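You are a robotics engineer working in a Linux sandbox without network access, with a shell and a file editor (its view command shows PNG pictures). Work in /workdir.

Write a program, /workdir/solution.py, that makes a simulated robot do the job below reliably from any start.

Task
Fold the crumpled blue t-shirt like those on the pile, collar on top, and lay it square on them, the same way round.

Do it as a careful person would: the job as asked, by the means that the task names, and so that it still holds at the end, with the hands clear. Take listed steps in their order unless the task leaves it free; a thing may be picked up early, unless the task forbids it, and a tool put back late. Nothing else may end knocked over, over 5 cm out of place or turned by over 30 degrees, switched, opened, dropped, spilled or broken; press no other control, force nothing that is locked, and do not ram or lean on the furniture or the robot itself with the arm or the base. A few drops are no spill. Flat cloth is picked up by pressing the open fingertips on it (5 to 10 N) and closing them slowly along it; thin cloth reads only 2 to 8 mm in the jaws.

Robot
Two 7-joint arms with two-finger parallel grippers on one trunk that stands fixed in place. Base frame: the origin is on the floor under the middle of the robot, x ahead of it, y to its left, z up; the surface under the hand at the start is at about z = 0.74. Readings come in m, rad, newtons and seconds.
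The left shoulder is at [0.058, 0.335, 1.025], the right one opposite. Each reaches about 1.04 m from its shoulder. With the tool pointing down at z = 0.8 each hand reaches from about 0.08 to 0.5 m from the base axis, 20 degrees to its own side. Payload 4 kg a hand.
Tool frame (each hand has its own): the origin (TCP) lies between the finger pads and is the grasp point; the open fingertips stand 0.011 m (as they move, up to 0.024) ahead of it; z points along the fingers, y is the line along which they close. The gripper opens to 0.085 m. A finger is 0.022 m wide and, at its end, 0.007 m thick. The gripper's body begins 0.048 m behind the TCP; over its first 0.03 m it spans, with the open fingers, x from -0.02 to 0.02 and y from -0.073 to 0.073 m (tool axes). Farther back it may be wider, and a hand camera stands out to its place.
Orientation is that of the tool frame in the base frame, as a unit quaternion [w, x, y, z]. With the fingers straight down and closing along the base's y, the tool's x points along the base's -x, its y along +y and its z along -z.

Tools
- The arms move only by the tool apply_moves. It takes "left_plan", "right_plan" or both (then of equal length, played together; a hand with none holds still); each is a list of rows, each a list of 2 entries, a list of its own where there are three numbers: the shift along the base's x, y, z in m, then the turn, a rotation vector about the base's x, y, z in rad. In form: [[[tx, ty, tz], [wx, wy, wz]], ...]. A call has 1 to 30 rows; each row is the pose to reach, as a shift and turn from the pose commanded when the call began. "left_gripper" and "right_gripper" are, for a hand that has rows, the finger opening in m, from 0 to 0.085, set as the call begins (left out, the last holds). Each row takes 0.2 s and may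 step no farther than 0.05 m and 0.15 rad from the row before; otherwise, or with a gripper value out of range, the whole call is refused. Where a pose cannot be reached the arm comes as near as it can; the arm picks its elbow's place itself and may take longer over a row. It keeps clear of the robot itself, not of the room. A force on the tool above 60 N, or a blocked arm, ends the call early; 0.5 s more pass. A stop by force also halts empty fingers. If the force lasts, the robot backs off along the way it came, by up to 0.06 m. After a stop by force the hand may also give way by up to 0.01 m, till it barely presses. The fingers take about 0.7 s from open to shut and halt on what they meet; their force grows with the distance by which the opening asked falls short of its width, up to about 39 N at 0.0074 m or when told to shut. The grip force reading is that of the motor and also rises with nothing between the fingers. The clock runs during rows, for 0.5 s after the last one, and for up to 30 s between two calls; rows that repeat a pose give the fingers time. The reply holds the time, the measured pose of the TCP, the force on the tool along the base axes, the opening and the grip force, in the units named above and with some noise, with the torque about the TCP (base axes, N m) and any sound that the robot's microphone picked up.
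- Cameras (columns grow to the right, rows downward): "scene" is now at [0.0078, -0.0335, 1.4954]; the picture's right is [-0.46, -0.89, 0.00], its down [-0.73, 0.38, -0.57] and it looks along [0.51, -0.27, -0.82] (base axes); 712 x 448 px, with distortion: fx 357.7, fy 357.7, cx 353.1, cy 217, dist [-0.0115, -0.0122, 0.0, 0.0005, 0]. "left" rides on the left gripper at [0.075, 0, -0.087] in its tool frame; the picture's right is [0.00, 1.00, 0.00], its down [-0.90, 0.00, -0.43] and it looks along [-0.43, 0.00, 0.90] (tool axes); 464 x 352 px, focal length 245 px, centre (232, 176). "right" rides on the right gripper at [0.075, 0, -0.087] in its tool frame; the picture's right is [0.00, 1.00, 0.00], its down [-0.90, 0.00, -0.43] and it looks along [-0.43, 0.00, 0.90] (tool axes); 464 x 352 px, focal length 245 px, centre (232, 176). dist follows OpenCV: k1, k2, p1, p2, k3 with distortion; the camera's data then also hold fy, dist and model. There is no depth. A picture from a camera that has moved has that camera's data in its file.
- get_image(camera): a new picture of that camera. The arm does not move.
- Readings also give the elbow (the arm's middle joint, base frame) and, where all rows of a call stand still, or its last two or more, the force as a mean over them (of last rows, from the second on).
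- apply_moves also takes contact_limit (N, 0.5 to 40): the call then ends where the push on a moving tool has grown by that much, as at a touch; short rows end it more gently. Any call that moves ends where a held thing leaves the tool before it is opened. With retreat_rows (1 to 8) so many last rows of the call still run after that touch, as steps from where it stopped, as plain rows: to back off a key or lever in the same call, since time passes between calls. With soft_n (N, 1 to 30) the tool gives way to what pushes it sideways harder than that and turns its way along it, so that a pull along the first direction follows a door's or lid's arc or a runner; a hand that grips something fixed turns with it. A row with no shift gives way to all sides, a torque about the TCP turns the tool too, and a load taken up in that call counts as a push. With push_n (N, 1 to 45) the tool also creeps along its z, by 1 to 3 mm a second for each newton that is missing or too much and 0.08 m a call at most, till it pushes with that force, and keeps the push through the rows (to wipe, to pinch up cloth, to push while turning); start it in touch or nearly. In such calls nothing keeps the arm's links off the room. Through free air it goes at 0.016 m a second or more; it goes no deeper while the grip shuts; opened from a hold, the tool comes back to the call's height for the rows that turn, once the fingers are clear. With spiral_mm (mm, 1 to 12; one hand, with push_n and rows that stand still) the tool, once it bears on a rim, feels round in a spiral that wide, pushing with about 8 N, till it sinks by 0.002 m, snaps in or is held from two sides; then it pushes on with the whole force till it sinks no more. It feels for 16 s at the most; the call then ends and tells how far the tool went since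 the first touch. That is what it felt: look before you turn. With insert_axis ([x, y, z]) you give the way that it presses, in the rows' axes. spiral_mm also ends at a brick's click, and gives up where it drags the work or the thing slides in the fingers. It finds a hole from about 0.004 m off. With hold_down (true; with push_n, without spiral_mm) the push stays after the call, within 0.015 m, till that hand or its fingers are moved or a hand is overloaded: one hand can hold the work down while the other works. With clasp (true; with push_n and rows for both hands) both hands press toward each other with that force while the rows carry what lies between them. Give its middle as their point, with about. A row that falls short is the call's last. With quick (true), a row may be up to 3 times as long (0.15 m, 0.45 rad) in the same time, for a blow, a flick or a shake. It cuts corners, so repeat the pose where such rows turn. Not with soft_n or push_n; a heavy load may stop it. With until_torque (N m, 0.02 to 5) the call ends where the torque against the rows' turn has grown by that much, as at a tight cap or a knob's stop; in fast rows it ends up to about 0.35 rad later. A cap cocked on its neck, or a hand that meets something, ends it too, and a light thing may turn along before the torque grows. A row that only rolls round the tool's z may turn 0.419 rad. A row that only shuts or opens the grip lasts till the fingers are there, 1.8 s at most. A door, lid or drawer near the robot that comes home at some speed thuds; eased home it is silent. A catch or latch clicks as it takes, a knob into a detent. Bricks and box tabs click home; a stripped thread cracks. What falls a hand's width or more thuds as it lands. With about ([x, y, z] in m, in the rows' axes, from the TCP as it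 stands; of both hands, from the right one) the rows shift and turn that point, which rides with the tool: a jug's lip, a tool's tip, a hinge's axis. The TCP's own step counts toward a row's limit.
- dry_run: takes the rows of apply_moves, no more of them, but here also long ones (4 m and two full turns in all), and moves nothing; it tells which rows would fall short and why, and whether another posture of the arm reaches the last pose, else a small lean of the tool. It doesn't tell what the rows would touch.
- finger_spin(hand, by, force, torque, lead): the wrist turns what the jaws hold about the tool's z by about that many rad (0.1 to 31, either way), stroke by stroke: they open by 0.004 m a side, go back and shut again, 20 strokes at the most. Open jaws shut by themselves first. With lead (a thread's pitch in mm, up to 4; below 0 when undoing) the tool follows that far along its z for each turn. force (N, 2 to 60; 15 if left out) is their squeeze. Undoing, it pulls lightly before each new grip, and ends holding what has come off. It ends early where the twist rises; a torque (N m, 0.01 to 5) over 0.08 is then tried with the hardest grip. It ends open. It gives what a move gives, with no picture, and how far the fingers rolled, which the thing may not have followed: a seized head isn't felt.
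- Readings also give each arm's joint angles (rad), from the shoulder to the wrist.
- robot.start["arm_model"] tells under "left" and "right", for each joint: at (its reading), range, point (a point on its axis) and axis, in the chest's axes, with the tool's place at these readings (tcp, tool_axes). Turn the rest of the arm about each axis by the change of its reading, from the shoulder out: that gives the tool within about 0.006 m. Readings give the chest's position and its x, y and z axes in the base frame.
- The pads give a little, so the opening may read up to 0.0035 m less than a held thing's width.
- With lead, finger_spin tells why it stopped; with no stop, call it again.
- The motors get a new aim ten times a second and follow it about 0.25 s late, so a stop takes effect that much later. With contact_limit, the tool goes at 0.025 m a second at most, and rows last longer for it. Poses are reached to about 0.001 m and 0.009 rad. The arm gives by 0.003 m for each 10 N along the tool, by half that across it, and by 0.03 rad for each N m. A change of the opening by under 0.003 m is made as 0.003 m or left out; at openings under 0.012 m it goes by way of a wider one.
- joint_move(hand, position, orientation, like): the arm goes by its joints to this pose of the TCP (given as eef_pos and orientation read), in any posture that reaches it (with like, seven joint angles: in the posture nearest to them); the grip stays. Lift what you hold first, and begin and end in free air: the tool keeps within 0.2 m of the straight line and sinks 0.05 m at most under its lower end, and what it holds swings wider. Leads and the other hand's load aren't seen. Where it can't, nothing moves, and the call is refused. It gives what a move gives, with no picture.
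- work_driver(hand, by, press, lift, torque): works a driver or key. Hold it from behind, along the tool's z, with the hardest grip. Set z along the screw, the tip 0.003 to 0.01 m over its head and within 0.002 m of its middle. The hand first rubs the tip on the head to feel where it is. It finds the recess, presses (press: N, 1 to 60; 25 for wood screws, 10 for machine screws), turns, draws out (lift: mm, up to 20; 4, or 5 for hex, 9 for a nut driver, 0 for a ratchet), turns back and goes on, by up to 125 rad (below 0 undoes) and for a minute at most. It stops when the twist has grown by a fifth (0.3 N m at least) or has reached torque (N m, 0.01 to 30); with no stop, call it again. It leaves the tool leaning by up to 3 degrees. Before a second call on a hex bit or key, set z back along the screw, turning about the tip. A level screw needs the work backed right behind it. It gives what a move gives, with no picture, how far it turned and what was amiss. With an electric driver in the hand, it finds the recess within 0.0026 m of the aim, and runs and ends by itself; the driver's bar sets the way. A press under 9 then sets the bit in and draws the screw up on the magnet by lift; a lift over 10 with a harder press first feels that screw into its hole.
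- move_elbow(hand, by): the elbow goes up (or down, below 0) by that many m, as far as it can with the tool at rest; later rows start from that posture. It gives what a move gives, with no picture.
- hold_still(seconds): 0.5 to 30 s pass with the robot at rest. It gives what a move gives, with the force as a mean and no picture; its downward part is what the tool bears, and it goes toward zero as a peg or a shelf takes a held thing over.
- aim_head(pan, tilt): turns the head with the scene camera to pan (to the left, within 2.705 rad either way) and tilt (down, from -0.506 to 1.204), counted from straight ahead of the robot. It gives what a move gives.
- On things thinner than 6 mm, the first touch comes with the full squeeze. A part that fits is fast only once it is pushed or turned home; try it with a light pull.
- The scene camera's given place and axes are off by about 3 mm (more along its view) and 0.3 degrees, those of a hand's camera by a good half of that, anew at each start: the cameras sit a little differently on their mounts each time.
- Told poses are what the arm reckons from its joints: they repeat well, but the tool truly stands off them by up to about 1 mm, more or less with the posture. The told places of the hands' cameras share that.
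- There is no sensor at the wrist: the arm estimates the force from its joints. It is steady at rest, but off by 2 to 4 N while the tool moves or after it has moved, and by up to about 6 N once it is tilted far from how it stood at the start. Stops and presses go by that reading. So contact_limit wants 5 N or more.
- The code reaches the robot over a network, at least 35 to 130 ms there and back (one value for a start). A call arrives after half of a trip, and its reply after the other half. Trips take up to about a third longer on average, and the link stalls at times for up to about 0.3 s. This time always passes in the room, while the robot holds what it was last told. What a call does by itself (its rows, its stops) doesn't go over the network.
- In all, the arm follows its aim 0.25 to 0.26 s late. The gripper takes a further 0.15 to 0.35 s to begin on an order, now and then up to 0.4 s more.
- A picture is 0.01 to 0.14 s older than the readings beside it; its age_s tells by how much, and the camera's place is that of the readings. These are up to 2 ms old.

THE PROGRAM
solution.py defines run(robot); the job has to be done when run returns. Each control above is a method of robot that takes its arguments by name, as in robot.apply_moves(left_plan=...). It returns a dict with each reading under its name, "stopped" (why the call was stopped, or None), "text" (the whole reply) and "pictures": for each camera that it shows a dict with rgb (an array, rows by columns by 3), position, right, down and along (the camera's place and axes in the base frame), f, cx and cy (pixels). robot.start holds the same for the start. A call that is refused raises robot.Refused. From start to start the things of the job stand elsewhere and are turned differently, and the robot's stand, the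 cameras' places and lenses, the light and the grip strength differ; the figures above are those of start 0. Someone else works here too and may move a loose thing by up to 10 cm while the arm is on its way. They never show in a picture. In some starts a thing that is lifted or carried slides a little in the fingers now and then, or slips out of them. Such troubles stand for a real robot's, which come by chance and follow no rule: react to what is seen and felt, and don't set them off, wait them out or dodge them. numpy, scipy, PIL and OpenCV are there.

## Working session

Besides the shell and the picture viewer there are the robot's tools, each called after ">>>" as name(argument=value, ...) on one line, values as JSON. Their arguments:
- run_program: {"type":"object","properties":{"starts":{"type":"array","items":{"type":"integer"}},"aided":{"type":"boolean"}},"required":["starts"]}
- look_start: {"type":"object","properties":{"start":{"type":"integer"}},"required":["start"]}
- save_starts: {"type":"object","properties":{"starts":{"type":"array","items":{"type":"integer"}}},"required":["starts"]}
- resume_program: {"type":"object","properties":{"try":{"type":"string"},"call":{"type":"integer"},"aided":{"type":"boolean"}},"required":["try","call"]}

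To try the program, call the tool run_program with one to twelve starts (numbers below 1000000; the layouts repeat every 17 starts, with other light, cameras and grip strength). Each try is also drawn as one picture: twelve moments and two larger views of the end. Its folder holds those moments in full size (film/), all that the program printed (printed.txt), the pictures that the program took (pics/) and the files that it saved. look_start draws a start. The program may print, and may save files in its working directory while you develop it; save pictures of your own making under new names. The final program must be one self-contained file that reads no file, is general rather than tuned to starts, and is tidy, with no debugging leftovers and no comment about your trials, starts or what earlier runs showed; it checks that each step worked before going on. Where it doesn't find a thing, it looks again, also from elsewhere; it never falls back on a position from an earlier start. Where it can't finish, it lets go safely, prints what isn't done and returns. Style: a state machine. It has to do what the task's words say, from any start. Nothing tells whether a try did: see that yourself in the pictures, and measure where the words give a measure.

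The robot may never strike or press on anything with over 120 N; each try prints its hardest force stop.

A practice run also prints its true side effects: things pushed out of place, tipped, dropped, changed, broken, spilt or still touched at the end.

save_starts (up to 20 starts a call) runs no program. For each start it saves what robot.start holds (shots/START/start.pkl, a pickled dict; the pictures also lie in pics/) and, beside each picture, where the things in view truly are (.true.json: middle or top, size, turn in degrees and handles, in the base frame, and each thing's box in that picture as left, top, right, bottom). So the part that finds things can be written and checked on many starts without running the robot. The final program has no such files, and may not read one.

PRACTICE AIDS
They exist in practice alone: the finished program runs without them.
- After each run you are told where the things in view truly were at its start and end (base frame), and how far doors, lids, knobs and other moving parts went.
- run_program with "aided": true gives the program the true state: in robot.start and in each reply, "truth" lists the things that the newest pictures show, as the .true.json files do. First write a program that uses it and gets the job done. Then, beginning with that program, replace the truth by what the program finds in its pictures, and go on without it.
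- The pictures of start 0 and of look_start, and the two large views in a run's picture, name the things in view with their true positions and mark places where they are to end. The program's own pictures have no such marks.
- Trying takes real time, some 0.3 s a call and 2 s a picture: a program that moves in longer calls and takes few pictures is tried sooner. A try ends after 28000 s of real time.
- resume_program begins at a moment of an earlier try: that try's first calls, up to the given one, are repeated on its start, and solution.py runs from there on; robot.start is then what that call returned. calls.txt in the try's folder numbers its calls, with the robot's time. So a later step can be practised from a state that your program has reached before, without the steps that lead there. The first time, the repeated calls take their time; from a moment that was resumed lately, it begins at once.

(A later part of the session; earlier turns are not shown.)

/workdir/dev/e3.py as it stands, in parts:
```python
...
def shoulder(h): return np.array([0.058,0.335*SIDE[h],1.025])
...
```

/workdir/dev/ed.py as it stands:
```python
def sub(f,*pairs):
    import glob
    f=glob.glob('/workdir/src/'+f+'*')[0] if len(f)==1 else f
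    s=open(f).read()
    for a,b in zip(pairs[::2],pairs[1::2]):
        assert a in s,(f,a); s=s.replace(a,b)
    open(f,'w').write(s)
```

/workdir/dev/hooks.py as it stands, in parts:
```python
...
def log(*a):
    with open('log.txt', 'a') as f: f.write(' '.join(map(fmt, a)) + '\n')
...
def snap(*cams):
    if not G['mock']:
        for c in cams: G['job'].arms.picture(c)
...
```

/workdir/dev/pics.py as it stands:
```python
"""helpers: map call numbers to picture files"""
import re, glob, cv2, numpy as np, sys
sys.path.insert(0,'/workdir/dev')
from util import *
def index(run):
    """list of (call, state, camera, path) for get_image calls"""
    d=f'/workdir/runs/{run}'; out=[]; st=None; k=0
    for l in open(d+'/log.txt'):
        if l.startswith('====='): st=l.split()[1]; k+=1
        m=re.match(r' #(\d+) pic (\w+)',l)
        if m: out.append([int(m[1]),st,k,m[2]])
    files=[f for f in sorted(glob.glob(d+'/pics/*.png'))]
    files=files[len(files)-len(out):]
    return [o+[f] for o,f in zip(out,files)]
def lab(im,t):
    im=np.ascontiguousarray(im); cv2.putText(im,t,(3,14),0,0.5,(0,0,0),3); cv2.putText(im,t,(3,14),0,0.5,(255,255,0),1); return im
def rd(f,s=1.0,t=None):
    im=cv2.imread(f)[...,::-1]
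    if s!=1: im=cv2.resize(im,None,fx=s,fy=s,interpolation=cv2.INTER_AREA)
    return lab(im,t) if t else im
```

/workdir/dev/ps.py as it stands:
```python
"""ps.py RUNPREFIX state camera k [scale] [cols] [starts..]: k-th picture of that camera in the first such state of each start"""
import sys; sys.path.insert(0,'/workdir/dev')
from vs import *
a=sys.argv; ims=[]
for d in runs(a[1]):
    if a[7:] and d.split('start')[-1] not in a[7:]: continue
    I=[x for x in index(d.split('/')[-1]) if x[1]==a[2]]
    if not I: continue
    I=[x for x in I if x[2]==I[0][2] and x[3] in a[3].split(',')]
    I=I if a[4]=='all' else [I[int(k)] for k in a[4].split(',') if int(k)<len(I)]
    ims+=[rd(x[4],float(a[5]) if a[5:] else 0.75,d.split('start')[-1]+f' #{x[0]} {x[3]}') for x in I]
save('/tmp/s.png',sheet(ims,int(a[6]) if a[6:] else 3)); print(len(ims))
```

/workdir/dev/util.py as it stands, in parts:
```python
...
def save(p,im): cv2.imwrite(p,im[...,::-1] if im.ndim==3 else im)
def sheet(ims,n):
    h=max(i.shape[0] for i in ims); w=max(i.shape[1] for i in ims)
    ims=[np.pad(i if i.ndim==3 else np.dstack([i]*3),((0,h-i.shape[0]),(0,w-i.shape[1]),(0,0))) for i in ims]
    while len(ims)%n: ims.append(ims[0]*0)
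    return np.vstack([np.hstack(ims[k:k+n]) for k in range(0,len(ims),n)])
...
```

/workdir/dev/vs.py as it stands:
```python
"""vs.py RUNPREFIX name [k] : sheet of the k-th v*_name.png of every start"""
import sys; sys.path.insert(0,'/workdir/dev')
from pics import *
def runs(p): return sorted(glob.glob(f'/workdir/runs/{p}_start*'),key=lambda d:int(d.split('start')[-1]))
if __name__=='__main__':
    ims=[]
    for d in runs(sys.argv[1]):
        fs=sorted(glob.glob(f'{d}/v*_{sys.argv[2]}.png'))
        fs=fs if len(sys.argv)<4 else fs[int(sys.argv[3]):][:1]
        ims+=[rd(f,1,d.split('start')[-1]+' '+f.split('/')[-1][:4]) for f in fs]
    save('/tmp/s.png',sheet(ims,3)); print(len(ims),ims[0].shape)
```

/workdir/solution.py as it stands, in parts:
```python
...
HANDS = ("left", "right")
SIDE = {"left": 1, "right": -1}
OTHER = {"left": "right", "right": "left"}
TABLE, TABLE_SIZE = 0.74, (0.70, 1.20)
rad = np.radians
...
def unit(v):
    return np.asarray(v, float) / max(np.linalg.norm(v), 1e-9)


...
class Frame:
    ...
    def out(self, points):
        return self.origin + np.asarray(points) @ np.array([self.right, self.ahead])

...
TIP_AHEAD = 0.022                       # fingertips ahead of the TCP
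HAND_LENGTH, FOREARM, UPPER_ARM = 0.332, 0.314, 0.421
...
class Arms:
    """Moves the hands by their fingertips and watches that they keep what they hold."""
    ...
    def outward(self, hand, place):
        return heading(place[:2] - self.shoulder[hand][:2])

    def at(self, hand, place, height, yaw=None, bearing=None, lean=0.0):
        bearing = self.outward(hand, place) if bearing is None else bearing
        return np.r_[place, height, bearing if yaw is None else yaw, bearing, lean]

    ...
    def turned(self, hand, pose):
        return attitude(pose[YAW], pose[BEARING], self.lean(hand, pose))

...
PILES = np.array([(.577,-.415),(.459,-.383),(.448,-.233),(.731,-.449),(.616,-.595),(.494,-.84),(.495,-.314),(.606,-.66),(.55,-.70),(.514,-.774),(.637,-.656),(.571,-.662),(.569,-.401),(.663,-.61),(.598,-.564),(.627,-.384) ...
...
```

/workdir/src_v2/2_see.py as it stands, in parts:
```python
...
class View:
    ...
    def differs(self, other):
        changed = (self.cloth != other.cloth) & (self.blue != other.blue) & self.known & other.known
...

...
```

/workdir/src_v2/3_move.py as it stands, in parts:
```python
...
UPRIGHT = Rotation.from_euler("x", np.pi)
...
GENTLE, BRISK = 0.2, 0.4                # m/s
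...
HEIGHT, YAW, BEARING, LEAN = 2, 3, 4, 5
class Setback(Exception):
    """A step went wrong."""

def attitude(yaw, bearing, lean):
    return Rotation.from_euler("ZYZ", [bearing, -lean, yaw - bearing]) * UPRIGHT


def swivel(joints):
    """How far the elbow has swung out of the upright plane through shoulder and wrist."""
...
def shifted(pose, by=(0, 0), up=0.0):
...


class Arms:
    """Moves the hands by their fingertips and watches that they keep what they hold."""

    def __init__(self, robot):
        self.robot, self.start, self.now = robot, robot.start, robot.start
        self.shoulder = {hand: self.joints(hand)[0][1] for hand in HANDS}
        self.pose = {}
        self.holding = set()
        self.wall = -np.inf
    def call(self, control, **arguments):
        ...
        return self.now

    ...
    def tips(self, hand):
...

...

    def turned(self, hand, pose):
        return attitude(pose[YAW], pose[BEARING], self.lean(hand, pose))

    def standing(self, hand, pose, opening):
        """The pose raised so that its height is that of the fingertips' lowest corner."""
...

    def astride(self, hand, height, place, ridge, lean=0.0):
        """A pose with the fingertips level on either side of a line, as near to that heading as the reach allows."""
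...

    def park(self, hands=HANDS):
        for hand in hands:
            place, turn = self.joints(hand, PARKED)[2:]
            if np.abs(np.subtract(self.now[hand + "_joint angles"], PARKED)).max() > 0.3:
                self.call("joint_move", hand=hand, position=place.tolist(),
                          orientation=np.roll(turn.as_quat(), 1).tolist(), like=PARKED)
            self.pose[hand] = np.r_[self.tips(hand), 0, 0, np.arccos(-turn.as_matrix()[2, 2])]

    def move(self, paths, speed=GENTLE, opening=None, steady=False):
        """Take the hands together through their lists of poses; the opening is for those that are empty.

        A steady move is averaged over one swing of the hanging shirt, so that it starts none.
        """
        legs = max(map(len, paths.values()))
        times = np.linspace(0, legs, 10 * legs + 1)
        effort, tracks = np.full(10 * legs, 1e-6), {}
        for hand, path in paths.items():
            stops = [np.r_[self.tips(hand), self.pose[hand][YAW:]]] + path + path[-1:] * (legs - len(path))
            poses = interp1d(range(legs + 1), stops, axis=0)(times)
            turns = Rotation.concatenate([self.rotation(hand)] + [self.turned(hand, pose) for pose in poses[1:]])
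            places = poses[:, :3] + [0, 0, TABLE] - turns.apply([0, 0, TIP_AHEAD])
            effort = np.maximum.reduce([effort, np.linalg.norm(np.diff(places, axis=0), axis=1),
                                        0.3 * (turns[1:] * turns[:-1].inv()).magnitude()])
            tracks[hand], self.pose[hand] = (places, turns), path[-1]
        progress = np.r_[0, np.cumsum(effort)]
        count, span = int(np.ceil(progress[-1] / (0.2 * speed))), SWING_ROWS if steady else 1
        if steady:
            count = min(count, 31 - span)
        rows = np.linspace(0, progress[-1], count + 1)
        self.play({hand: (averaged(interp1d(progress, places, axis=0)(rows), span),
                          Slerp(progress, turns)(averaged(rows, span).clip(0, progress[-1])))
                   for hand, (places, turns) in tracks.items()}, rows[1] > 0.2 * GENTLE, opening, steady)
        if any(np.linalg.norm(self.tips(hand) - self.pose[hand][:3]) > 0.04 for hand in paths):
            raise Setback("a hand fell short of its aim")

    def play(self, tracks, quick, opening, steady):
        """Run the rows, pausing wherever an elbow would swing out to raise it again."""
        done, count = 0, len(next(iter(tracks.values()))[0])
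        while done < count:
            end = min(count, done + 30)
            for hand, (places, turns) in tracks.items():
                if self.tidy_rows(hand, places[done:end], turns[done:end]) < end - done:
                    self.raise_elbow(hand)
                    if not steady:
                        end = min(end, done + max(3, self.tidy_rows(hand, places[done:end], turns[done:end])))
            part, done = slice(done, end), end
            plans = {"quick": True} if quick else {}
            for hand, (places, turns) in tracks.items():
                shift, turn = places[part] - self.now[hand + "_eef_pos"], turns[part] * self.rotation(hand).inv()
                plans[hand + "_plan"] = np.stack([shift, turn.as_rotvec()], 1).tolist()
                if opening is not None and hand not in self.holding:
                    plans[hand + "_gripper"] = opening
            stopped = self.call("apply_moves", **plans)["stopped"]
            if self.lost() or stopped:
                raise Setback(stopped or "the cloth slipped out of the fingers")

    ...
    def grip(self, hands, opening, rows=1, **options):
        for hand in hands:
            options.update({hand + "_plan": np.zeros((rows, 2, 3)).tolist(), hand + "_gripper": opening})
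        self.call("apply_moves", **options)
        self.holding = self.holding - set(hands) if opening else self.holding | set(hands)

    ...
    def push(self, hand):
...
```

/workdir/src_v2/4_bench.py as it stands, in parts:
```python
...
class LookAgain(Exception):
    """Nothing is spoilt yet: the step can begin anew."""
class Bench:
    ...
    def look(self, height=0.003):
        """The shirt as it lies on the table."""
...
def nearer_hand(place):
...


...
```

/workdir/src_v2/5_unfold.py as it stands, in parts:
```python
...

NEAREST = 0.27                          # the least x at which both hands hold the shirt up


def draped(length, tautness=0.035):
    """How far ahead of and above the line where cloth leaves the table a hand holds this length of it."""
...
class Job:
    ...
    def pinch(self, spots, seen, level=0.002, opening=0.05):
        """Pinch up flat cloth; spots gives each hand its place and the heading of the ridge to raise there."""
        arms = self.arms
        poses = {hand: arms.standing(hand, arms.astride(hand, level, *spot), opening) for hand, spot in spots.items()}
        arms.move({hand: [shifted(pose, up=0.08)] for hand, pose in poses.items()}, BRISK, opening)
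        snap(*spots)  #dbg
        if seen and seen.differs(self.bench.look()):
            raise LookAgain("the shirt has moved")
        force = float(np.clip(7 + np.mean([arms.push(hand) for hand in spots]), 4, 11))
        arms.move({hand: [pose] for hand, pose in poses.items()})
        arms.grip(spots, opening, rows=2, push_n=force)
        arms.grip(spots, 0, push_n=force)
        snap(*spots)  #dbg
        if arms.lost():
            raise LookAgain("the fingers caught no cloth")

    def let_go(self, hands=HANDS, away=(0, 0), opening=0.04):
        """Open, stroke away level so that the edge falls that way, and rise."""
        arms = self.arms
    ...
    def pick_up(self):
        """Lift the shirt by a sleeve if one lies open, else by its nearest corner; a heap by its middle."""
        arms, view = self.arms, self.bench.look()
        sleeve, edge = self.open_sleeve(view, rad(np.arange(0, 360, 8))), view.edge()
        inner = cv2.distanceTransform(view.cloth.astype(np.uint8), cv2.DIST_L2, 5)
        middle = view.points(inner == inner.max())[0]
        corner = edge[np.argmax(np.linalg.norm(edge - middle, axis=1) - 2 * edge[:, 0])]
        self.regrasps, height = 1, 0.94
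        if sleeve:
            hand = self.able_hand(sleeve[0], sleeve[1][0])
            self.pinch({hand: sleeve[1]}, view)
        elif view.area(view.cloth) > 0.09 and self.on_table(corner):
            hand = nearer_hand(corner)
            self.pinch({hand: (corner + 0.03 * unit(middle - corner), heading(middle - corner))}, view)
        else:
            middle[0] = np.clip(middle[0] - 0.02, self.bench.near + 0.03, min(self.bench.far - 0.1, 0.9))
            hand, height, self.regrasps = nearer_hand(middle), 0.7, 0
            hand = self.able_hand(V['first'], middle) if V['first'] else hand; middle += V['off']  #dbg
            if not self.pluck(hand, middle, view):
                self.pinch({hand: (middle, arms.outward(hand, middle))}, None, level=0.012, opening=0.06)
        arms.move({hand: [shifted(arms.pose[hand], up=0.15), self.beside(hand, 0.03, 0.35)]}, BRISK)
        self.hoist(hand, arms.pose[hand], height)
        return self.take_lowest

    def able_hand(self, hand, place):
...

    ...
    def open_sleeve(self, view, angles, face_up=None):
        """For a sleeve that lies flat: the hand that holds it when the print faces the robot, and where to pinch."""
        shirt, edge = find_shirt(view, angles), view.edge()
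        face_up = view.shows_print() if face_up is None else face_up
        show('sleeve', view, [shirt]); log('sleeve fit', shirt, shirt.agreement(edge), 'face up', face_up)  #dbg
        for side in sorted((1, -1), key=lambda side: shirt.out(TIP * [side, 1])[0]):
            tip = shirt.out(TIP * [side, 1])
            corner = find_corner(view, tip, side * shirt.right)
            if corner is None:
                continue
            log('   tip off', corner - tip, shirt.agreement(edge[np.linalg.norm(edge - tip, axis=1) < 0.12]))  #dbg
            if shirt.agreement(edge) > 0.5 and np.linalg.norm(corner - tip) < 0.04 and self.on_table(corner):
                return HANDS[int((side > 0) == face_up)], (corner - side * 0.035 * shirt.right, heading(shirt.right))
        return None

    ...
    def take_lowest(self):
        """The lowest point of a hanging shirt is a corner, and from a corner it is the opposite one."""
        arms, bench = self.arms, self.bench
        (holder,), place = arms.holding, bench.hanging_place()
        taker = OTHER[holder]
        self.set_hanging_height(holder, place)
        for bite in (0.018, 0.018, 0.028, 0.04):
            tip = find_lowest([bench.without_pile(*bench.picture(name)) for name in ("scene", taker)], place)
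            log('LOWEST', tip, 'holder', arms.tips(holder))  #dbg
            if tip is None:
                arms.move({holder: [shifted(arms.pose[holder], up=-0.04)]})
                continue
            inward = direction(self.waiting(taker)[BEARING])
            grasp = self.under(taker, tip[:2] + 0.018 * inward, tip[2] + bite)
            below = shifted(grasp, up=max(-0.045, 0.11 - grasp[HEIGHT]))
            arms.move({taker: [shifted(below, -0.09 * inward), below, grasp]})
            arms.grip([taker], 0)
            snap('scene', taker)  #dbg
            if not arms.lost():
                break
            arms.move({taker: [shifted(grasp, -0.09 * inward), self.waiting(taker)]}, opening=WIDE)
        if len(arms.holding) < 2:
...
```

```bash
cd /workdir && cat > dev/x1.py <<'E'
import sys; sys.path.insert(0,'/workdir/dev')
from util import start as load_start
exec(compile(open('/workdir/solution.py').read(),'s','exec'))
TABLES=[(.344,.546),(.194,.594),(.2,.711),(.398,.495),(.359,.354),(.254,.15),(.251,.651),(.392,.252),(.302,.207),(.239,.198),(.398,.294),(.302,.309),(.242,.561),(.392,.3),(.338,.351),(.401,.6),(.191,.396)]
class R: start=load_start(0)
A=Arms(R)
def balls(h,pose,g=0.025):
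    T=A.turned(h,pose); tip=pose[:3]+[0,0,TABLE]; p=tip-T.apply([0,0,TIP_AHEAD]); W=tip-T.apply([0,0,HAND_LENGTH]); S=A.shoulder[h]
    d=np.linalg.norm(W-S); o=(W-S)/d; up=unit([0,0,1]-o*o[2]); a=(d*d+UPPER_ARM**2-FOREARM**2)/(2*d); E=S+a*o+np.sqrt(max(UPPER_ARM**2-a*a,0))*up
    F=lambda *v:p+T.apply(v)
    L=[(S,E,.047),(E,W,.045),(W,F(0,0,-.09),.042),(F(.075,-.03,-.105),F(.075,.03,-.105),.022)]+[(F(0,k*(g+.012),-.06),F(0,k*g,.01),.018) for k in(1,-1)]
    return np.vstack([np.c_[np.linspace(a,b,12),np.full(12,r)] for a,b,r in L])
def gap(a,b):
    d=np.linalg.norm(a[:,None,:3]-b[None,:,:3],axis=2)-a[:,None,3]-b[None,:,3]; return d.min(),[int(k)//12 for k in np.unravel_index(d.argmin(),d.shape)]
if __name__=='__main__':
  for i,(x0,yl) in enumerate(TABLES):
    c=(PILES[i][1]+.16+yl)/2; x=x0+.35
    for low in HANDS:
        hi=OTHER[low]; pl=np.array([x,c-SIDE[low]*.09]); ph=np.array([x,c+SIDE[low]*.09]); out=[]
        for share in (0,.5,1):
            best=(-1,)
            for lean in (45,55,65,72):
                a=balls(low,A.at(low,pl,.02,bearing=share*A.outward(low,pl),lean=rad(lean)))
                for l2 in (0,-15):
                    g=gap(a,balls(hi,A.at(hi,ph,.01,yaw=np.pi,bearing=0,lean=rad(l2))))
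                    best=max(best,(round(g[0],3),lean,l2,*g[1]))
            out.append(' '.join(map(str,best)).ljust(22))
        print(i,f'x {x:.2f} c {c:.2f}',low.ljust(5),*out)
E
python dev/x1.py
```

```text
0 x 0.69 c 0.15 left  -0.027 45 0 1 1        -0.035 45 0 1 1        -0.039 45 0 1 1       
0 x 0.69 c 0.15 right 0.079 72 -15 3 3       0.053 55 -15 2 3       0.023 72 0 3 3        
1 x 0.54 c 0.19 left  -0.001 72 0 0 1        0.014 72 0 1 1         0.018 72 0 1 1        
1 x 0.54 c 0.19 right 0.08 72 -15 1 0        0.056 45 -15 2 3       0.023 65 -15 2 3      
2 x 0.55 c 0.32 left  0.081 72 0 5 5         0.081 72 0 5 5         0.081 72 0 5 5        
2 x 0.55 c 0.32 right 0.091 72 -15 3 3       0.051 55 -15 3 3       0.013 72 -15 3 3      
3 x 0.75 c 0.10 left  -0.035 45 0 1 1        -0.053 45 0 1 1        -0.053 72 0 1 1       
3 x 0.75 c 0.10 right 0.077 72 0 3 3         0.049 72 0 3 3         0.006 72 0 2 3        
4 x 0.71 c -0.04 left  0.051 72 0 1 0         0.052 65 0 2 3         0.012 72 0 2 3        
4 x 0.71 c -0.04 right -0.002 72 0 1 1        0.007 72 0 1 1         0.007 72 0 2 3        
5 x 0.60 c -0.26 left  0.091 72 -15 3 3       0.056 45 -15 2 3       0.022 65 -15 2 3      
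5 x 0.60 c -0.26 right 0.026 72 0 1 1         0.024 72 0 1 1         0.081 72 0 4 4        
6 x 0.60 c 0.25 left  0.022 72 0 1 1         0.024 72 0 1 1         0.081 72 0 5 5        
6 x 0.60 c 0.25 right 0.091 72 -15 3 3       0.057 45 -15 2 3       0.024 65 -15 2 3      
7 x 0.74 c -0.12 left  0.076 72 0 3 3         0.051 65 0 2 3         0.01 72 0 2 3         
7 x 0.74 c -0.12 right -0.011 45 0 1 1        -0.025 45 0 1 1        -0.032 45 0 1 1       
8 x 0.65 c -0.17 left  0.08 72 -15 1 0        0.056 55 -15 3 3       0.023 65 -15 2 3      
8 x 0.65 c -0.17 right -0.036 45 0 1 1        -0.046 45 0 1 1        -0.051 45 0 1 1       
9 x 0.59 c -0.21 left  0.088 72 -15 1 0       0.058 45 -15 2 3       0.024 65 -15 3 3      
9 x 0.59 c -0.21 right -0.013 55 0 1 1        -0.0 72 0 1 1          0.001 72 0 1 1        
10 x 0.75 c -0.10 left  0.077 72 0 3 3         0.049 72 0 3 3         0.007 72 0 2 3        
10 x 0.75 c -0.10 right -0.038 45 0 1 1        -0.055 45 0 1 1        -0.05 72 0 1 1        
11 x 0.65 c -0.10 left  0.072 72 0 1 0         0.058 55 -15 2 3       0.023 72 0 3 3        
11 x 0.65 c -0.10 right -0.036 72 0 1 1        -0.025 65 0 1 1        -0.011 65 0 1 1       
12 x 0.59 c 0.16 left  -0.073 55 0 1 1        -0.078 72 0 1 1        -0.074 72 0 1 1       
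12 x 0.59 c 0.16 right 0.078 72 0 3 3         0.057 45 -15 1 0       0.025 65 -15 3 3      
13 x 0.74 c -0.07 left  0.07 72 0 1 0          0.051 72 0 3 3         0.007 72 0 2 3        
13 x 0.74 c -0.07 right -0.043 72 0 1 1        -0.033 72 0 1 1        -0.019 72 0 1 1       
14 x 0.69 c -0.03 left  0.044 72 0 1 0         0.053 65 0 1 1         0.016 72 0 2 3        
14 x 0.69 c -0.03 right 0.015 72 0 1 1         0.021 72 0 1 1         0.012 72 0 2 3        
15 x 0.75 c 0.19 left  0.036 45 0 1 1         0.012 45 0 1 1         0.0 45 0 1 1          
15 x 0.75 c 0.19 right 0.083 45 0 3 3         0.052 65 0 3 3         0.01 72 0 2 3         
16 x 0.54 c -0.00 left  0.049 72 -15 1 0       0.059 45 -15 1 1       0.022 72 -15 3 3      
16 x 0.54 c -0.00 right 0.049 72 -15 1 0       0.059 45 -15 1 1       0.022 72 -15 3 3      
```

```bash
cd /workdir && cat > /tmp/e.py <<'E'
import sys; sys.path.insert(0,'/workdir/dev')
from ed import sub
sub('3','''    def park(self, hands=HANDS):
        for hand in hands:
''','''    def park(self, hands=HANDS):
        """Draw the hands in, then fold the arms back, out of the scene camera's way."""
        ways = {}
        for hand in hands:
            out = self.tips(hand)[:2] - self.shoulder[hand][:2]
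            if np.linalg.norm(out) > 0.68:
                pose = self.at(hand, self.shoulder[hand][:2] + 0.58 * unit(out), max(self.tips(hand)[2], 0.3))
                ways[hand] = [np.r_[pose[:YAW], self.pose[hand][YAW], pose[BEARING], rad(30)]]
        if ways:
            self.move(ways, BRISK)
        for hand in hands:
''','''        if any(np.linalg.norm(self.tips(hand) - self.pose[hand][:3]) > 0.04 for hand in paths):
            raise Setback("a hand fell short of its aim")
''','''        if self.miss(paths) > 0.005:
            log('   miss', self.miss(paths))  #dbg
            self.call("hold_still", seconds=0.5)
        if self.miss(paths) > 0.04:
            raise Setback("a hand fell short of its aim")

    def miss(self, hands):
        return max(np.linalg.norm(self.tips(hand) - self.pose[hand][:3]) for hand in hands)

    def swing(self, paths):
        """Take the hands through their lists of poses, one to a row."""
        tracks = {}
        for hand, path in paths.items():
            turns = Rotation.concatenate([self.turned(hand, pose) for pose in path])
            tracks[hand], self.pose[hand] = (tool_places(np.array(path), turns), turns), path[-1]
        self.play(tracks, quick=True, opening=None, unbroken=True)
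''','''            places = poses[:, :3] + [0, 0, TABLE] - turns.apply([0, 0, TIP_AHEAD])
''','''            places = tool_places(poses, turns)
''','''class Arms:''','''def tool_places(poses, turns):
    return poses[:, :3] + [0, 0, TABLE] - turns.apply([0, 0, TIP_AHEAD])


class Arms:''','def play(self, tracks, quick, opening, steady):','def play(self, tracks, quick, opening, unbroken):','''                    if not steady:
''','''                    if not unbroken:
''','''        self.call("apply_moves", **options)
''','''        if self.call("apply_moves", **options)["stopped"]:
            self.call("apply_moves", **options)
''')
sub('5','np.mean([arms.push(hand) for hand in spots]), 4, 11)','np.mean([arms.push(hand) for hand in spots]), 6, 11)')
E
python /tmp/e.py; grep -h -E "LOWEST|LENGTH|SETBACK|VARIANT" runs/010_start{1,2,5,9}/log.txt 2>/dev/null| cut -c1-120; ls runs | grep 010; grep -h "held thing" runs/010*/log.txt | cut -c1-260
```

```text
VARIANT {'first': None, 'off': [0, -0.05], 'anyface': 1, 'stretch': -0.005, 'inset': (0.018, 0.025), 'ridge': 85, 'openi
LOWEST [0.5632, 0.1109, 0.14] holder [0.5399, 0.0583, 0.7]
LENGTH 0.5429 1.0
LOWEST [0.6214, 0.0825, 0.155] holder [0.5401, 0.0592, 0.9194]
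LENGTH 0.7541 2.0
SETBACK stopped in row 5 (left hand): the force on the tool passed its limit at 60 N (the readings are from after the st
LOWEST [0.5667, 0.0383, 0.205] holder [0.5398, 0.0591, 0.9396]
LENGTH 0.717 2.0
LOWEST [0.5877, 0.0638, 0.15] holder [0.5396, 0.0587, 0.8629]
LOWEST [0.5893, 0.0704, 0.15] holder [0.5395, 0.0586, 0.8629]
LENGTH 0.6978 2.0
VARIANT {'first': 'right', 'off': (0, 0), 'anyface': 1, 'stretch': -0.005, 'inset': [0.028, 0.028], 'ridge': 45, 'openin
LOWEST [0.5627, 0.2573, 0.145] holder [0.5393, 0.2353, 0.5457]
LENGTH 0.3838 1.0
LOWEST [0.5174, 0.2075, 0.265] holder [0.5398, 0.2344, 1.0301]
LENGTH 0.747 2.0
VARIANT {'first': 'right', 'off': [-0.03, -0.03], 'anyface': 1, 'stretch': -0.005, 'inset': (0.018, 0.025), 'ridge': 45,
LOWEST [0.5282, -0.08, 0.22] holder [0.5401, -0.1089, 0.802]
LENGTH 0.5637 1.0
LOWEST [0.5735, -0.1055, 0.19] holder [0.5392, -0.1103, 0.97]
LENGTH 0.7632 2.0
010_start0
010_start1
010_start12
010_start13
010_start14
010_start15
010_start16
010_start2
010_start4
010_start5
010_start6
010_start7
 #60 apply_moves l1 real 33 t=88.8 | [0.656 0.347 0.038] F[-1.3, -2.9, 0.4] w0.0272 e0.34 | [ 0.558 -0.329  0.619] F[0.4, 0.2, -0.3] w0.06 e-0.33 stopped in row 1 (left hand): the held thing left the tool; the commanded pose is now the measured one
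 #171 apply_moves l10,r10 real 32 t=265.4 | [0.668 0.244 0.385] F[1.8, -1.3, -3.6] w0.0505 e0.32 | [ 0.774 -0.177  0.003] F[-1.0, -1.5, 1.9] w0.0495 e-0.25 stopped in row 7 (right hand): the held thing left the tool; the commanded pose is now the measured one
SETBACK stopped in row 7 (right hand): the held thing left the tool; the commanded pose is now the measured one
```

```bash
cd /workdir && grep -E "=====|LENGTH|sleeve fit|HEM|SETBACK|Error" runs/010_*/log.txt | sed 's/runs.010_start//; s/.log.txt//' | cut -c1-130 | grep -v -E "survey|fold_|turn_|lay_by"
```

```text
0:===== pick_up call 13.0 wall 43.5081
0:sleeve fit <[ 1.087 -0.167] 192.1 [-1.  1. -1.]> 0.3375 face up 0.0
0:===== take_lowest call 20.0 wall 525.9489
0:LENGTH 0.422 1.0
0:===== take_lowest call 32.0 wall 1010.4239
0:LENGTH 0.7377 2.0
0:===== spread call 46.0 wall 1167.4205
0:sleeve fit <[ 1.077 -0.132] 131.1 [-1.  1. -1.]> 0.7425 face up 1.0
0:===== take_hem call 70.0 wall 1826.6584
0:HEM <[0.453 0.182] -7.6 [-1.  1. -1.]> 0.955 face up 0.0 [0.495, 0.4125] [0.425, -0.05]
0:===== check call 221.0 wall 3312.8283
1:===== pick_up call 13.0 wall 40.7775
1:sleeve fit <[0.652 0.036] 247.6 [-1.  1. -1.]> 0.2675 face up 0.0
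1:===== take_lowest call 20.0 wall 483.4699
1:LENGTH 0.5429 1.0
1:===== take_lowest call 31.0 wall 872.2831
1:LENGTH 0.7541 2.0
1:===== spread call 38.0 wall 948.6322
1:sleeve fit <[1.061 0.435] -129.6 [-1.  1. -1.]> 0.72 face up 0.0
1:===== take_hem call 62.0 wall 1704.6241
1:HEM <[0.439 0.147] 12.1 [-1.  1. -1.]> 0.685 face up 1.0 [0.3925, 0.3775] [0.515, -0.0675]
1:SETBACK stopped in row 5 (left hand): the force on the tool passed its limit at 60 N (the readings are from after the stop); the
1:===== pick_up call 83.0 wall 2135.2341
1:sleeve fit <[ 1.    -0.013] 153.5 [-1.  1. -1.]> 0.5375 face up 0.0
1:===== take_lowest call 93.0 wall 2285.0599
1:LENGTH 0.717 2.0
1:===== spread call 100.0 wall 2358.0131
1:sleeve fit <[0.912 0.494] -90.4 [-1.  1. -1.]> 0.2975 face up 0.0
1:===== pick_up call 112.0 wall 2526.9251
1:sleeve fit <[0.937 0.484] 267.3 [-1.  1. -1.]> 0.55 face up 0.0
1:===== take_lowest call 123.0 wall 2675.0024
1:LENGTH 0.6978 2.0
1:===== spread call 139.0 wall 2794.8962
1:sleeve fit <[ 0.953 -0.145] 124.5 [-1.  1. -1.]> 0.515 face up 0.0
1:===== take_hem call 163.0 wall 3152.0426
1:HEM <[0.38  0.156] 1.9 [-1.  1. -1.]> 1.0175 face up 1.0 [0.3825, 0.3825] [0.3925, -0.0725]
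1:ValueError: max() iterable argument is empty
12:===== pick_up call 13.0 wall 39.3692
12:sleeve fit <[ 0.868 -0.351] 119.7 [-1.  1. -1.]> 0.36 face up 0.0
12:===== take_lowest call 20.0 wall 539.6799
12:LENGTH 0.5057 1.0
12:===== take_lowest call 32.0 wall 1005.4065
12:LENGTH 0.7694 2.0
12:===== spread call 39.0 wall 1096.5891
12:sleeve fit <[1.006 0.4  ] -142.8 [-1.  1. -1.]> 0.93 face up 1.0
12:===== take_hem call 63.0 wall 1691.9801
12:HEM <[0.332 0.185] -1.0 [-1.  1. -1.]> 1.0375 face up 0.0 [0.3375, 0.42] [0.3325, -0.045]
12:===== check call 170.0 wall 3086.4028
13:===== pick_up call 13.0 wall 40.024
13:sleeve fit <[ 0.793 -0.735] 89.8 [-1.  1. -1.]> 0.2575 face up 0.0
13:===== take_lowest call 20.0 wall 523.6702
13:LENGTH 0.4011 1.0
13:===== take_lowest call 30.0 wall 939.2627
13:SETBACK could not take the lowest corner
13:===== pick_up call 68.0 wall 1417.2767
13:sleeve fit <[ 0.546 -0.701] 103.9 [-1.  1. -1.]> 0.36 face up 0.0
13:===== take_lowest call 75.0 wall 1779.0912
13:LENGTH 0.3168 1.0
13:===== take_lowest call 87.0 wall 2182.898
13:LENGTH 0.7484 2.0
13:===== spread call 98.0 wall 2308.5335
13:sleeve fit <[1.077 0.214] -120.6 [-1.  1. -1.]> 0.68 face up 0.0
13:===== take_hem call 122.0 wall 2809.9536
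13:HEM <[ 0.521 -0.106] 1.3 [-1.  1. -1.]> 0.8625 face up 0.0 [0.5275, 0.1275] [0.5375, -0.335]
13:SETBACK stopped in row 10 (left hand): the arm was blocked; the commanded pose is now the measured one
14:===== pick_up call 13.0 wall 40.4187
14:sleeve fit <[ 0.957 -0.599] 112.5 [-1.  1. -1.]> 0.3125 face up 0.0
14:===== take_lowest call 20.0 wall 506.9678
14:LENGTH 0.405 1.0
14:===== take_lowest call 32.0 wall 961.8835
14:LENGTH 0.7234 2.0
14:===== spread call 39.0 wall 1039.255
14:sleeve fit <[1.081 0.228] -142.7 [-1.  1. -1.]> 0.915 face up 0.0
14:===== take_hem call 63.0 wall 1747.0079
14:HEM <[0.399 0.005] -1.8 [-1.  1. -1.]> 1.035 face up 0.0 [0.41, 0.2375] [0.3925, -0.2275]
14:ValueError: max() iterable argument is empty
15:===== pick_up call 13.0 wall 42.0305
15:sleeve fit <[ 0.67  -0.456] 119.8 [-1.  1. -1.]> 0.2525 face up 0.0
15:===== take_lowest call 20.0 wall 440.4473
15:SETBACK could not take the lowest corner
15:===== pick_up call 55.0 wall 1063.5548
15:sleeve fit <[0.818 0.333] 249.9 [-1.  1. -1.]> 0.3075 face up 0.0
15:SETBACK the cloth slipped out of the fingers
16:===== pick_up call 13.0 wall 40.0768
16:sleeve fit <[ 0.314 -0.807] 59.4 [-1.  1. -1.]> 0.2325 face up 0.0
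16:===== take_lowest call 20.0 wall 479.4164
16:LENGTH 0.387 1.0
16:===== take_lowest call 32.0 wall 965.6842
16:LENGTH 0.7406 2.0
16:===== spread call 41.0 wall 1087.8815
16:sleeve fit <[0.966 0.269] -135.2 [-1.  1. -1.]> 0.885 face up 1.0
16:===== take_hem call 65.0 wall 1767.4556
16:HEM <[0.366 0.044] -2.0 [-1.  1. -1.]> 1.0225 face up 0.0 [0.3825, 0.2775] [0.365, -0.185]
16:SETBACK stopped in row 7 (right hand): the held thing left the tool; the commanded pose is now the measured one
16:===== pick_up call 176.0 wall 3105.1648
16:sleeve fit <[0.587 0.152] 280.1 [-1.  1. -1.]> 0.9275 face up 1.0
16:===== take_lowest call 186.0 wall 3218.0791
16:LENGTH 0.6408 2.0
16:===== take_lowest call 198.0 wall 3363.4661
16:LENGTH 0.7306 3.0
16:===== spread call 207.0 wall 3458.8032
16:sleeve fit <[ 1.043 -0.253] 128.8 [-1.  1. -1.]> 0.5975 face up 1.0
16:===== take_hem call 231.0 wall 3950.5041
16:HEM <[ 0.39 -0.03] 5.1 [-1.  1. -1.]> 0.6525 face up 0.0 [0.385, 0.19] [0.4275, -0.2375]
16:SETBACK stopped in row 6 (right hand): the force on the tool passed its limit at 60 N (the readings are from after the stop); t
2:===== pick_up call 13.0 wall 43.796
2:sleeve fit <[ 0.793 -0.318] 109.5 [-1.  1. -1.]> 0.3275 face up 0.0
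2:===== take_lowest call 21.0 wall 509.8957
2:LENGTH 0.3838 1.0
2:===== take_lowest call 36.0 wall 1054.5139
2:LENGTH 0.747 2.0
2:===== spread call 45.0 wall 1145.4351
2:sleeve fit <[0.983 0.105] 142.7 [-1.  1. -1.]> 0.9625 face up 0.0
2:===== take_hem call 70.0 wall 1825.8834
2:HEM <[0.363 0.318] -0.8 [-1.  1. -1.]> 1.0325 face up 0.0 [0.37, 0.5525] [0.3675, 0.09]
2:ValueError: max() iterable argument is empty
4:===== pick_up call 13.0 wall 41.096
4:sleeve fit <[ 0.749 -0.144] 254.2 [-1.  1. -1.]> 0.2775 face up 0.0
4:===== take_lowest call 20.0 wall 532.9625
4:LENGTH 0.4677 1.0
4:===== take_lowest call 32.0 wall 985.7139
4:LENGTH 0.7593 2.0
4:===== spread call 43.0 wall 1131.875
4:sleeve fit <[ 1.072 -0.281] 137.5 [-1.  1. -1.]> 0.9425 face up 0.0
4:===== take_hem call 67.0 wall 1727.9005
4:HEM <[ 0.441 -0.08 ] 1.8 [-1.  1. -1.]> 1.035 face up 0.0 [0.435, 0.145] [0.4475, -0.3175]
4:ValueError: max() iterable argument is empty
5:===== pick_up call 15.0 wall 45.9444
5:sleeve fit <[ 0.635 -0.411] 257.7 [-1.  1. -1.]> 0.245 face up 0.0
5:===== take_lowest call 22.0 wall 471.9387
5:LENGTH 0.5637 1.0
5:===== take_lowest call 34.0 wall 847.1589
5:LENGTH 0.7632 2.0
5:===== spread call 43.0 wall 995.3575
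5:sleeve fit <[ 1.062 -0.014] -133.5 [-1.  1. -1.]> 0.76 face up 0.0
5:===== take_hem call 67.0 wall 1630.8869
5:HEM <[ 0.406 -0.305] 5.0 [-1.  1. -1.]> 1.005 face up 1.0 [0.3875, -0.07] [0.4325, -0.5325]
5:ValueError: max() iterable argument is empty
6:===== pick_up call 13.0 wall 41.807
6:sleeve fit <[0.979 0.051] 194.7 [-1.  1. -1.]> 0.245 face up 0.0
6:===== take_lowest call 20.0 wall 536.5377
6:LENGTH 0.4685 1.0
6:===== take_lowest call 30.0 wall 962.0982
6:LENGTH 0.771 2.0
6:===== spread call 41.0 wall 1074.088
6:sleeve fit <[0.988 0.481] -134.1 [-1.  1. -1.]> 0.9275 face up 1.0
6:===== take_hem call 65.0 wall 1744.4258
6:HEM <[0.367 0.278] -3.8 [-1.  1. -1.]> 0.99 face up 0.0 [0.385, 0.51] [0.36, 0.0525]
6:===== check call 172.0 wall 3380.5078
7:===== pick_up call 13.0 wall 38.0704
7:sleeve fit <[ 1.031 -0.629] 169.4 [-1.  1. -1.]> 0.325 face up 0.0
7:===== take_lowest call 20.0 wall 514.1544
7:LENGTH 0.421 1.0
7:===== take_lowest call 32.0 wall 923.1111
7:LENGTH 0.7558 2.0
7:===== spread call 39.0 wall 999.7314
7:sleeve fit <[ 1.102 -0.37 ] 139.5 [-1.  1. -1.]> 0.9775 face up 0.0
7:===== take_hem call 63.0 wall 1597.7144
7:HEM <[ 0.442 -0.184] 4.5 [-1.  1. -1.]> 1.0275 face up 0.0 [0.425, 0.05] [0.4575, -0.42]
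7:SETBACK stopped in row 9 (right hand): the arm was blocked; the commanded pose is now the measured one
7:===== pick_up call 145.0 wall 2648.2337
7:sleeve fit <[ 0.617 -0.587] 82.3 [-1.  1. -1.]> 0.6125 face up 0.0
7:===== take_lowest call 155.0 wall 2784.6487
7:LENGTH 0.6154 2.0
7:===== take_lowest call 167.0 wall 2946.8588
7:SETBACK could not take the lowest corner
```

```bash
cd /workdir && cat > /tmp/e.py <<'E'
import sys; sys.path.insert(0,'/workdir/dev')
from ed import sub
sub('5','''        for bite in (0.018, 0.018, 0.028, 0.04):
            tip = find''','''        for attempt, (bite, depth, lean) in enumerate(CORNER_GRASPS):
            if attempt == 2:
                arms.move({holder: [turned(arms.pose[holder], SIDE[holder] * rad(80))]})
                arms.call("hold_still", seconds=1.5)
            tip = find''','''tip[:2] + 0.018 * inward, tip[2] + bite)''','''tip[:2] + depth * inward, tip[2] + bite, rad(lean))''',
'''NEAREST = 0.27                          # the least x at which both hands hold the shirt up
''','''NEAREST = 0.27                          # the least x at which both hands hold the shirt up
# Ways to take hanging cloth from below, in order: how far above its end, how far past it, and the hand's lean.
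CORNER_GRASPS = (0.018, 0.018, 60), (0.028, 0.035, 75), (0.022, 0.025, 65), (0.035, 0.04, 75), (0.05, 0.05, 80)
''','''            hand, height, self.regrasps = nearer_hand(middle), 0.7, 0
''','''            hand, height, self.regrasps = self.able_hand("left", middle), 0.7, 0
''','the hand that holds it when the print faces the robot, and','the hand that holds it when the back faces the robot, and','HANDS[int((side > 0) == face_up)]','HANDS[int((side > 0) != face_up)]',
'''        poses = {hand: arms.standing(hand, arms.astride(hand, level, *spot), opening) for hand, spot in spots.items()}
        arms.move({hand: [shifted(pose, up=0.08)] for hand, pose in poses.items()}, BRISK, opening)
        snap(*spots)  #dbg
        if seen and seen.differs(self.bench.look()):
            raise LookAgain("the shirt has moved")
        force = float(np.clip(7 + np.mean([arms.push(hand) for hand in spots]), 6, 11))
        arms.move({hand: [pose] for hand, pose in poses.items()})
        arms.grip(spots, opening, rows=2, push_n=force)
        arms.grip(spots, 0, push_n=force)
        snap(*spots)  #dbg
''','''        poses = {hand: arms.standing(hand, arms.astride(hand, level, *spot), opening) for hand, spot in spots.items()}
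        arms.move({hand: [shifted(pose, up=0.08)] for hand, pose in poses.items()}, BRISK, opening)
        self.press_and_close(poses, seen, opening)

    def press_and_close(self, poses, seen, opening):
        arms = self.arms
        snap(*poses)  #dbg
        if seen and seen.differs(self.bench.look()):
            raise LookAgain("the shirt has moved")
        force = float(np.clip(7 + np.mean([arms.push(hand) for hand in poses]), 6, 11))
        arms.move({hand: [pose] for hand, pose in poses.items()})
        arms.grip(poses, opening, rows=2, push_n=force)
        arms.grip(poses, 0, push_n=force)
        snap(*poses)  #dbg
''')
s=open('/workdir/src/3_move.py').read().replace('self.turned(','self.attitude(').replace('def turned(self, hand, pose):\n        return attitude(pose[YAW], pose[BEARING], self.lean(hand, pose))','def attitude(self, hand, pose):\n        return Rotation.from_euler("ZYZ", [pose[BEARING], -self.lean(hand, pose), pose[YAW] - pose[BEARING]]) * UPRIGHT')
s=s.replace('''def attitude(yaw, bearing, lean):
    return Rotation.from_euler("ZYZ", [bearing, -lean, yaw - bearing]) * UPRIGHT


''','').replace('''def tool_places''','''def turned(pose, angle):
    return pose + np.r_[0, 0, 0, angle, 0, 0]


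def tool_places''')
open('/workdir/src/3_move.py','w').write(s)
sub('/workdir/dev/x1.py','A.turned','A.attitude')
E
python /tmp/e.py; grep -n "turned(" src/*.py; python dev/ps.py 010 lay_by_hem scene 0 0.75 3 0 2 4 12 14 16
```

```text
src/3_move.py:38:def turned(pose, angle):
src/5_unfold.py:147:                arms.move({holder: [turned(arms.pose[holder], SIDE[holder] * rad(80))]})
6
```

View /tmp/s.png

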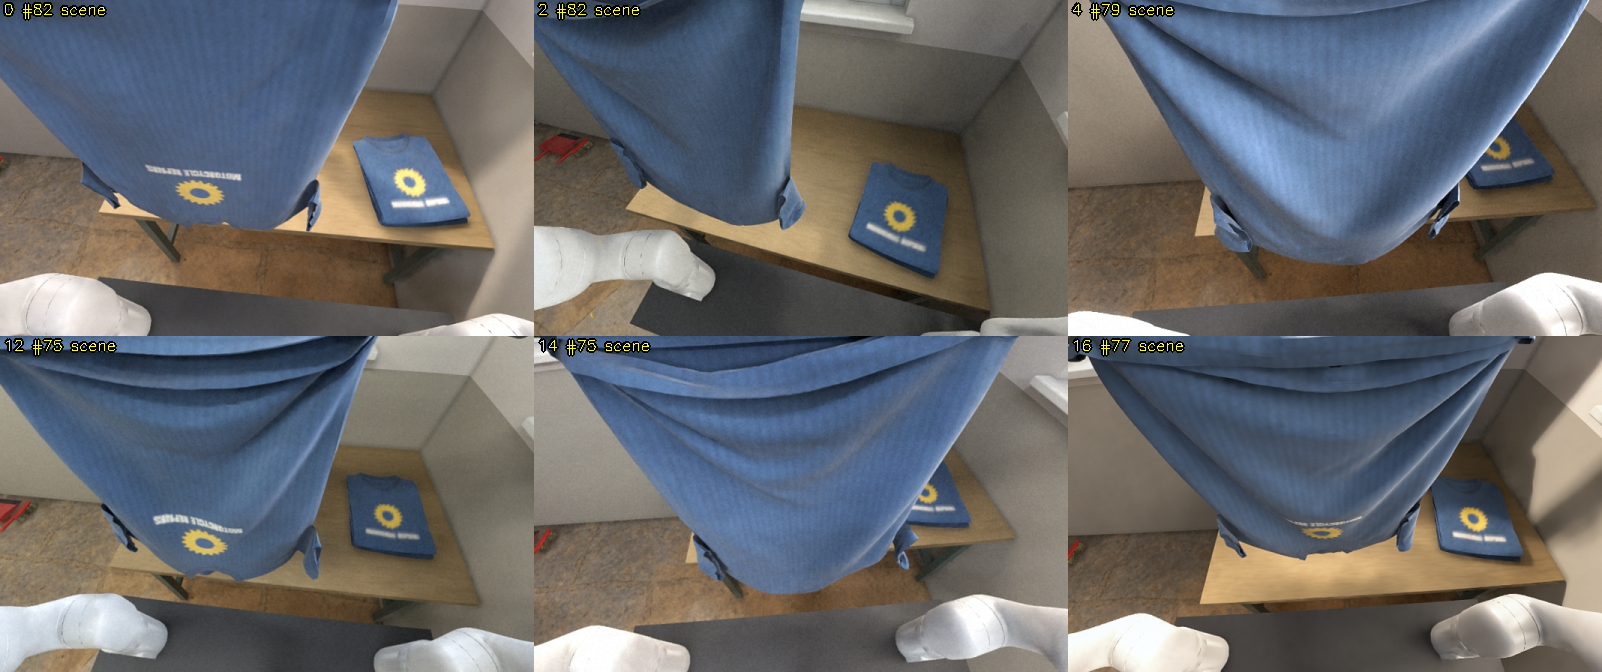

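```bash
cd /workdir && for s in 13 7; do grep -B7 "arm was blocked" runs/010_start$s/log.txt | grep -v " pic " | cut -c1-200; echo; done; ls runs/010_start13/pics | tail -5; python - <<'E'
import sys; sys.path.insert(0,'/workdir/dev')
from pics import *
ims=[]
for s in (13,7):
    L=open(f'/workdir/runs/010_start{s}/log.txt').read()
    n=int(re.search(r' #(\d+) [^\n]*blocked',L)[1])
    I=[x for x in index(f'010_start{s}') if x[0]>n][:1]
    ims+=[rd(x[4],1,f'{s} #{x[0]}') for x in I]
save('/tmp/s.png',sheet(ims,2))
E
```

```text
 #145 apply_moves l5,r5 real 14 t=231.1 | [0.924 0.083 0.151] F[0.9, -1.3, 1.0] w0.0352 e0.26 | [ 0.828 -0.335  0.14 ] F[0.3, 1.2, 0.8] w0.0348 e-0.32 
 #146 joint_move  real 4 t=235.4 | [0.558 0.329 0.619] F[2.0, -0.2, -1.0] w0.0352 e0.34 | [ 0.828 -0.335  0.14 ] F[0.7, 1.4, 1.6] w0.0348 e-0.32 
 #147 joint_move  real 4 t=240.3 | [0.559 0.329 0.619] F[0.1, -1.2, 0.9] w0.0352 e0.34 | [ 0.558 -0.328  0.62 ] F[1.3, 0.4, 2.0] w0.0348 e-0.33 
===== fold_sides call 147.0 wall 3106.8399
INSPECT shirt <[ 1.057 -0.167] 167.0 [-1.    1.    0.09]> -> <[ 1.083 -0.167] 170.6 [-1.     1.     0.091]> out 0.0182 in 0.055 size [2.0, 0.5954]
 #149 apply_moves l10,r10 real 3 t=243.8 | [0.976 0.062 0.062] F[-0.5, -2.1, -1.6] w0.0352 e0.23 | [ 0.916 -0.352  0.091] F[0.7, 1.2, 1.0] w0.0348 e-0.33 stopped in row 10 (left hand): the arm was blo
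SETBACK stopped in row 10 (left hand): the arm was blocked; the commanded pose is now the measured one

 #138 apply_moves r4 real 11 t=211.9 | [0.558 0.329 0.619] F[0.8, 1.1, -1.4] w0.0299 e0.34 | [ 0.591 -0.042  0.136] F[-0.9, -1.0, 1.1] w0.0348 e-0.18 
 #139 joint_move  real 3 t=215.1 | [0.558 0.329 0.619] F[-0.5, 2.2, 0.5] w0.0299 e0.34 | [ 0.558 -0.329  0.619] F[0.5, -1.1, 2.9] w0.0348 e-0.34 
===== fold_hem call 139.0 wall 2636.7369
INSPECT strip <[ 1.074 -0.222] 169.7 [-0.137  0.137  0.107]> -> <[ 1.071 -0.233] 168.0 [-0.126  0.219  0.111]> out 0.0313 in 0.0455 size [0.3452, 0.5752]
 #141 apply_moves r9 real 3 t=218.3 | [0.559 0.329 0.619] F[0.4, 2.8, 1.0] w0.0299 e0.34 | [ 0.943 -0.16   0.06 ] F[0.7, -1.2, 1.3] w0.0499 e-0.27 stopped in row 9 (right hand): the arm was blocked; t
SETBACK stopped in row 9 (right hand): the arm was blocked; the commanded pose is now the measured one

160_right.png
164_scene.json
164_scene.png
166_scene.json
166_scene.png
```

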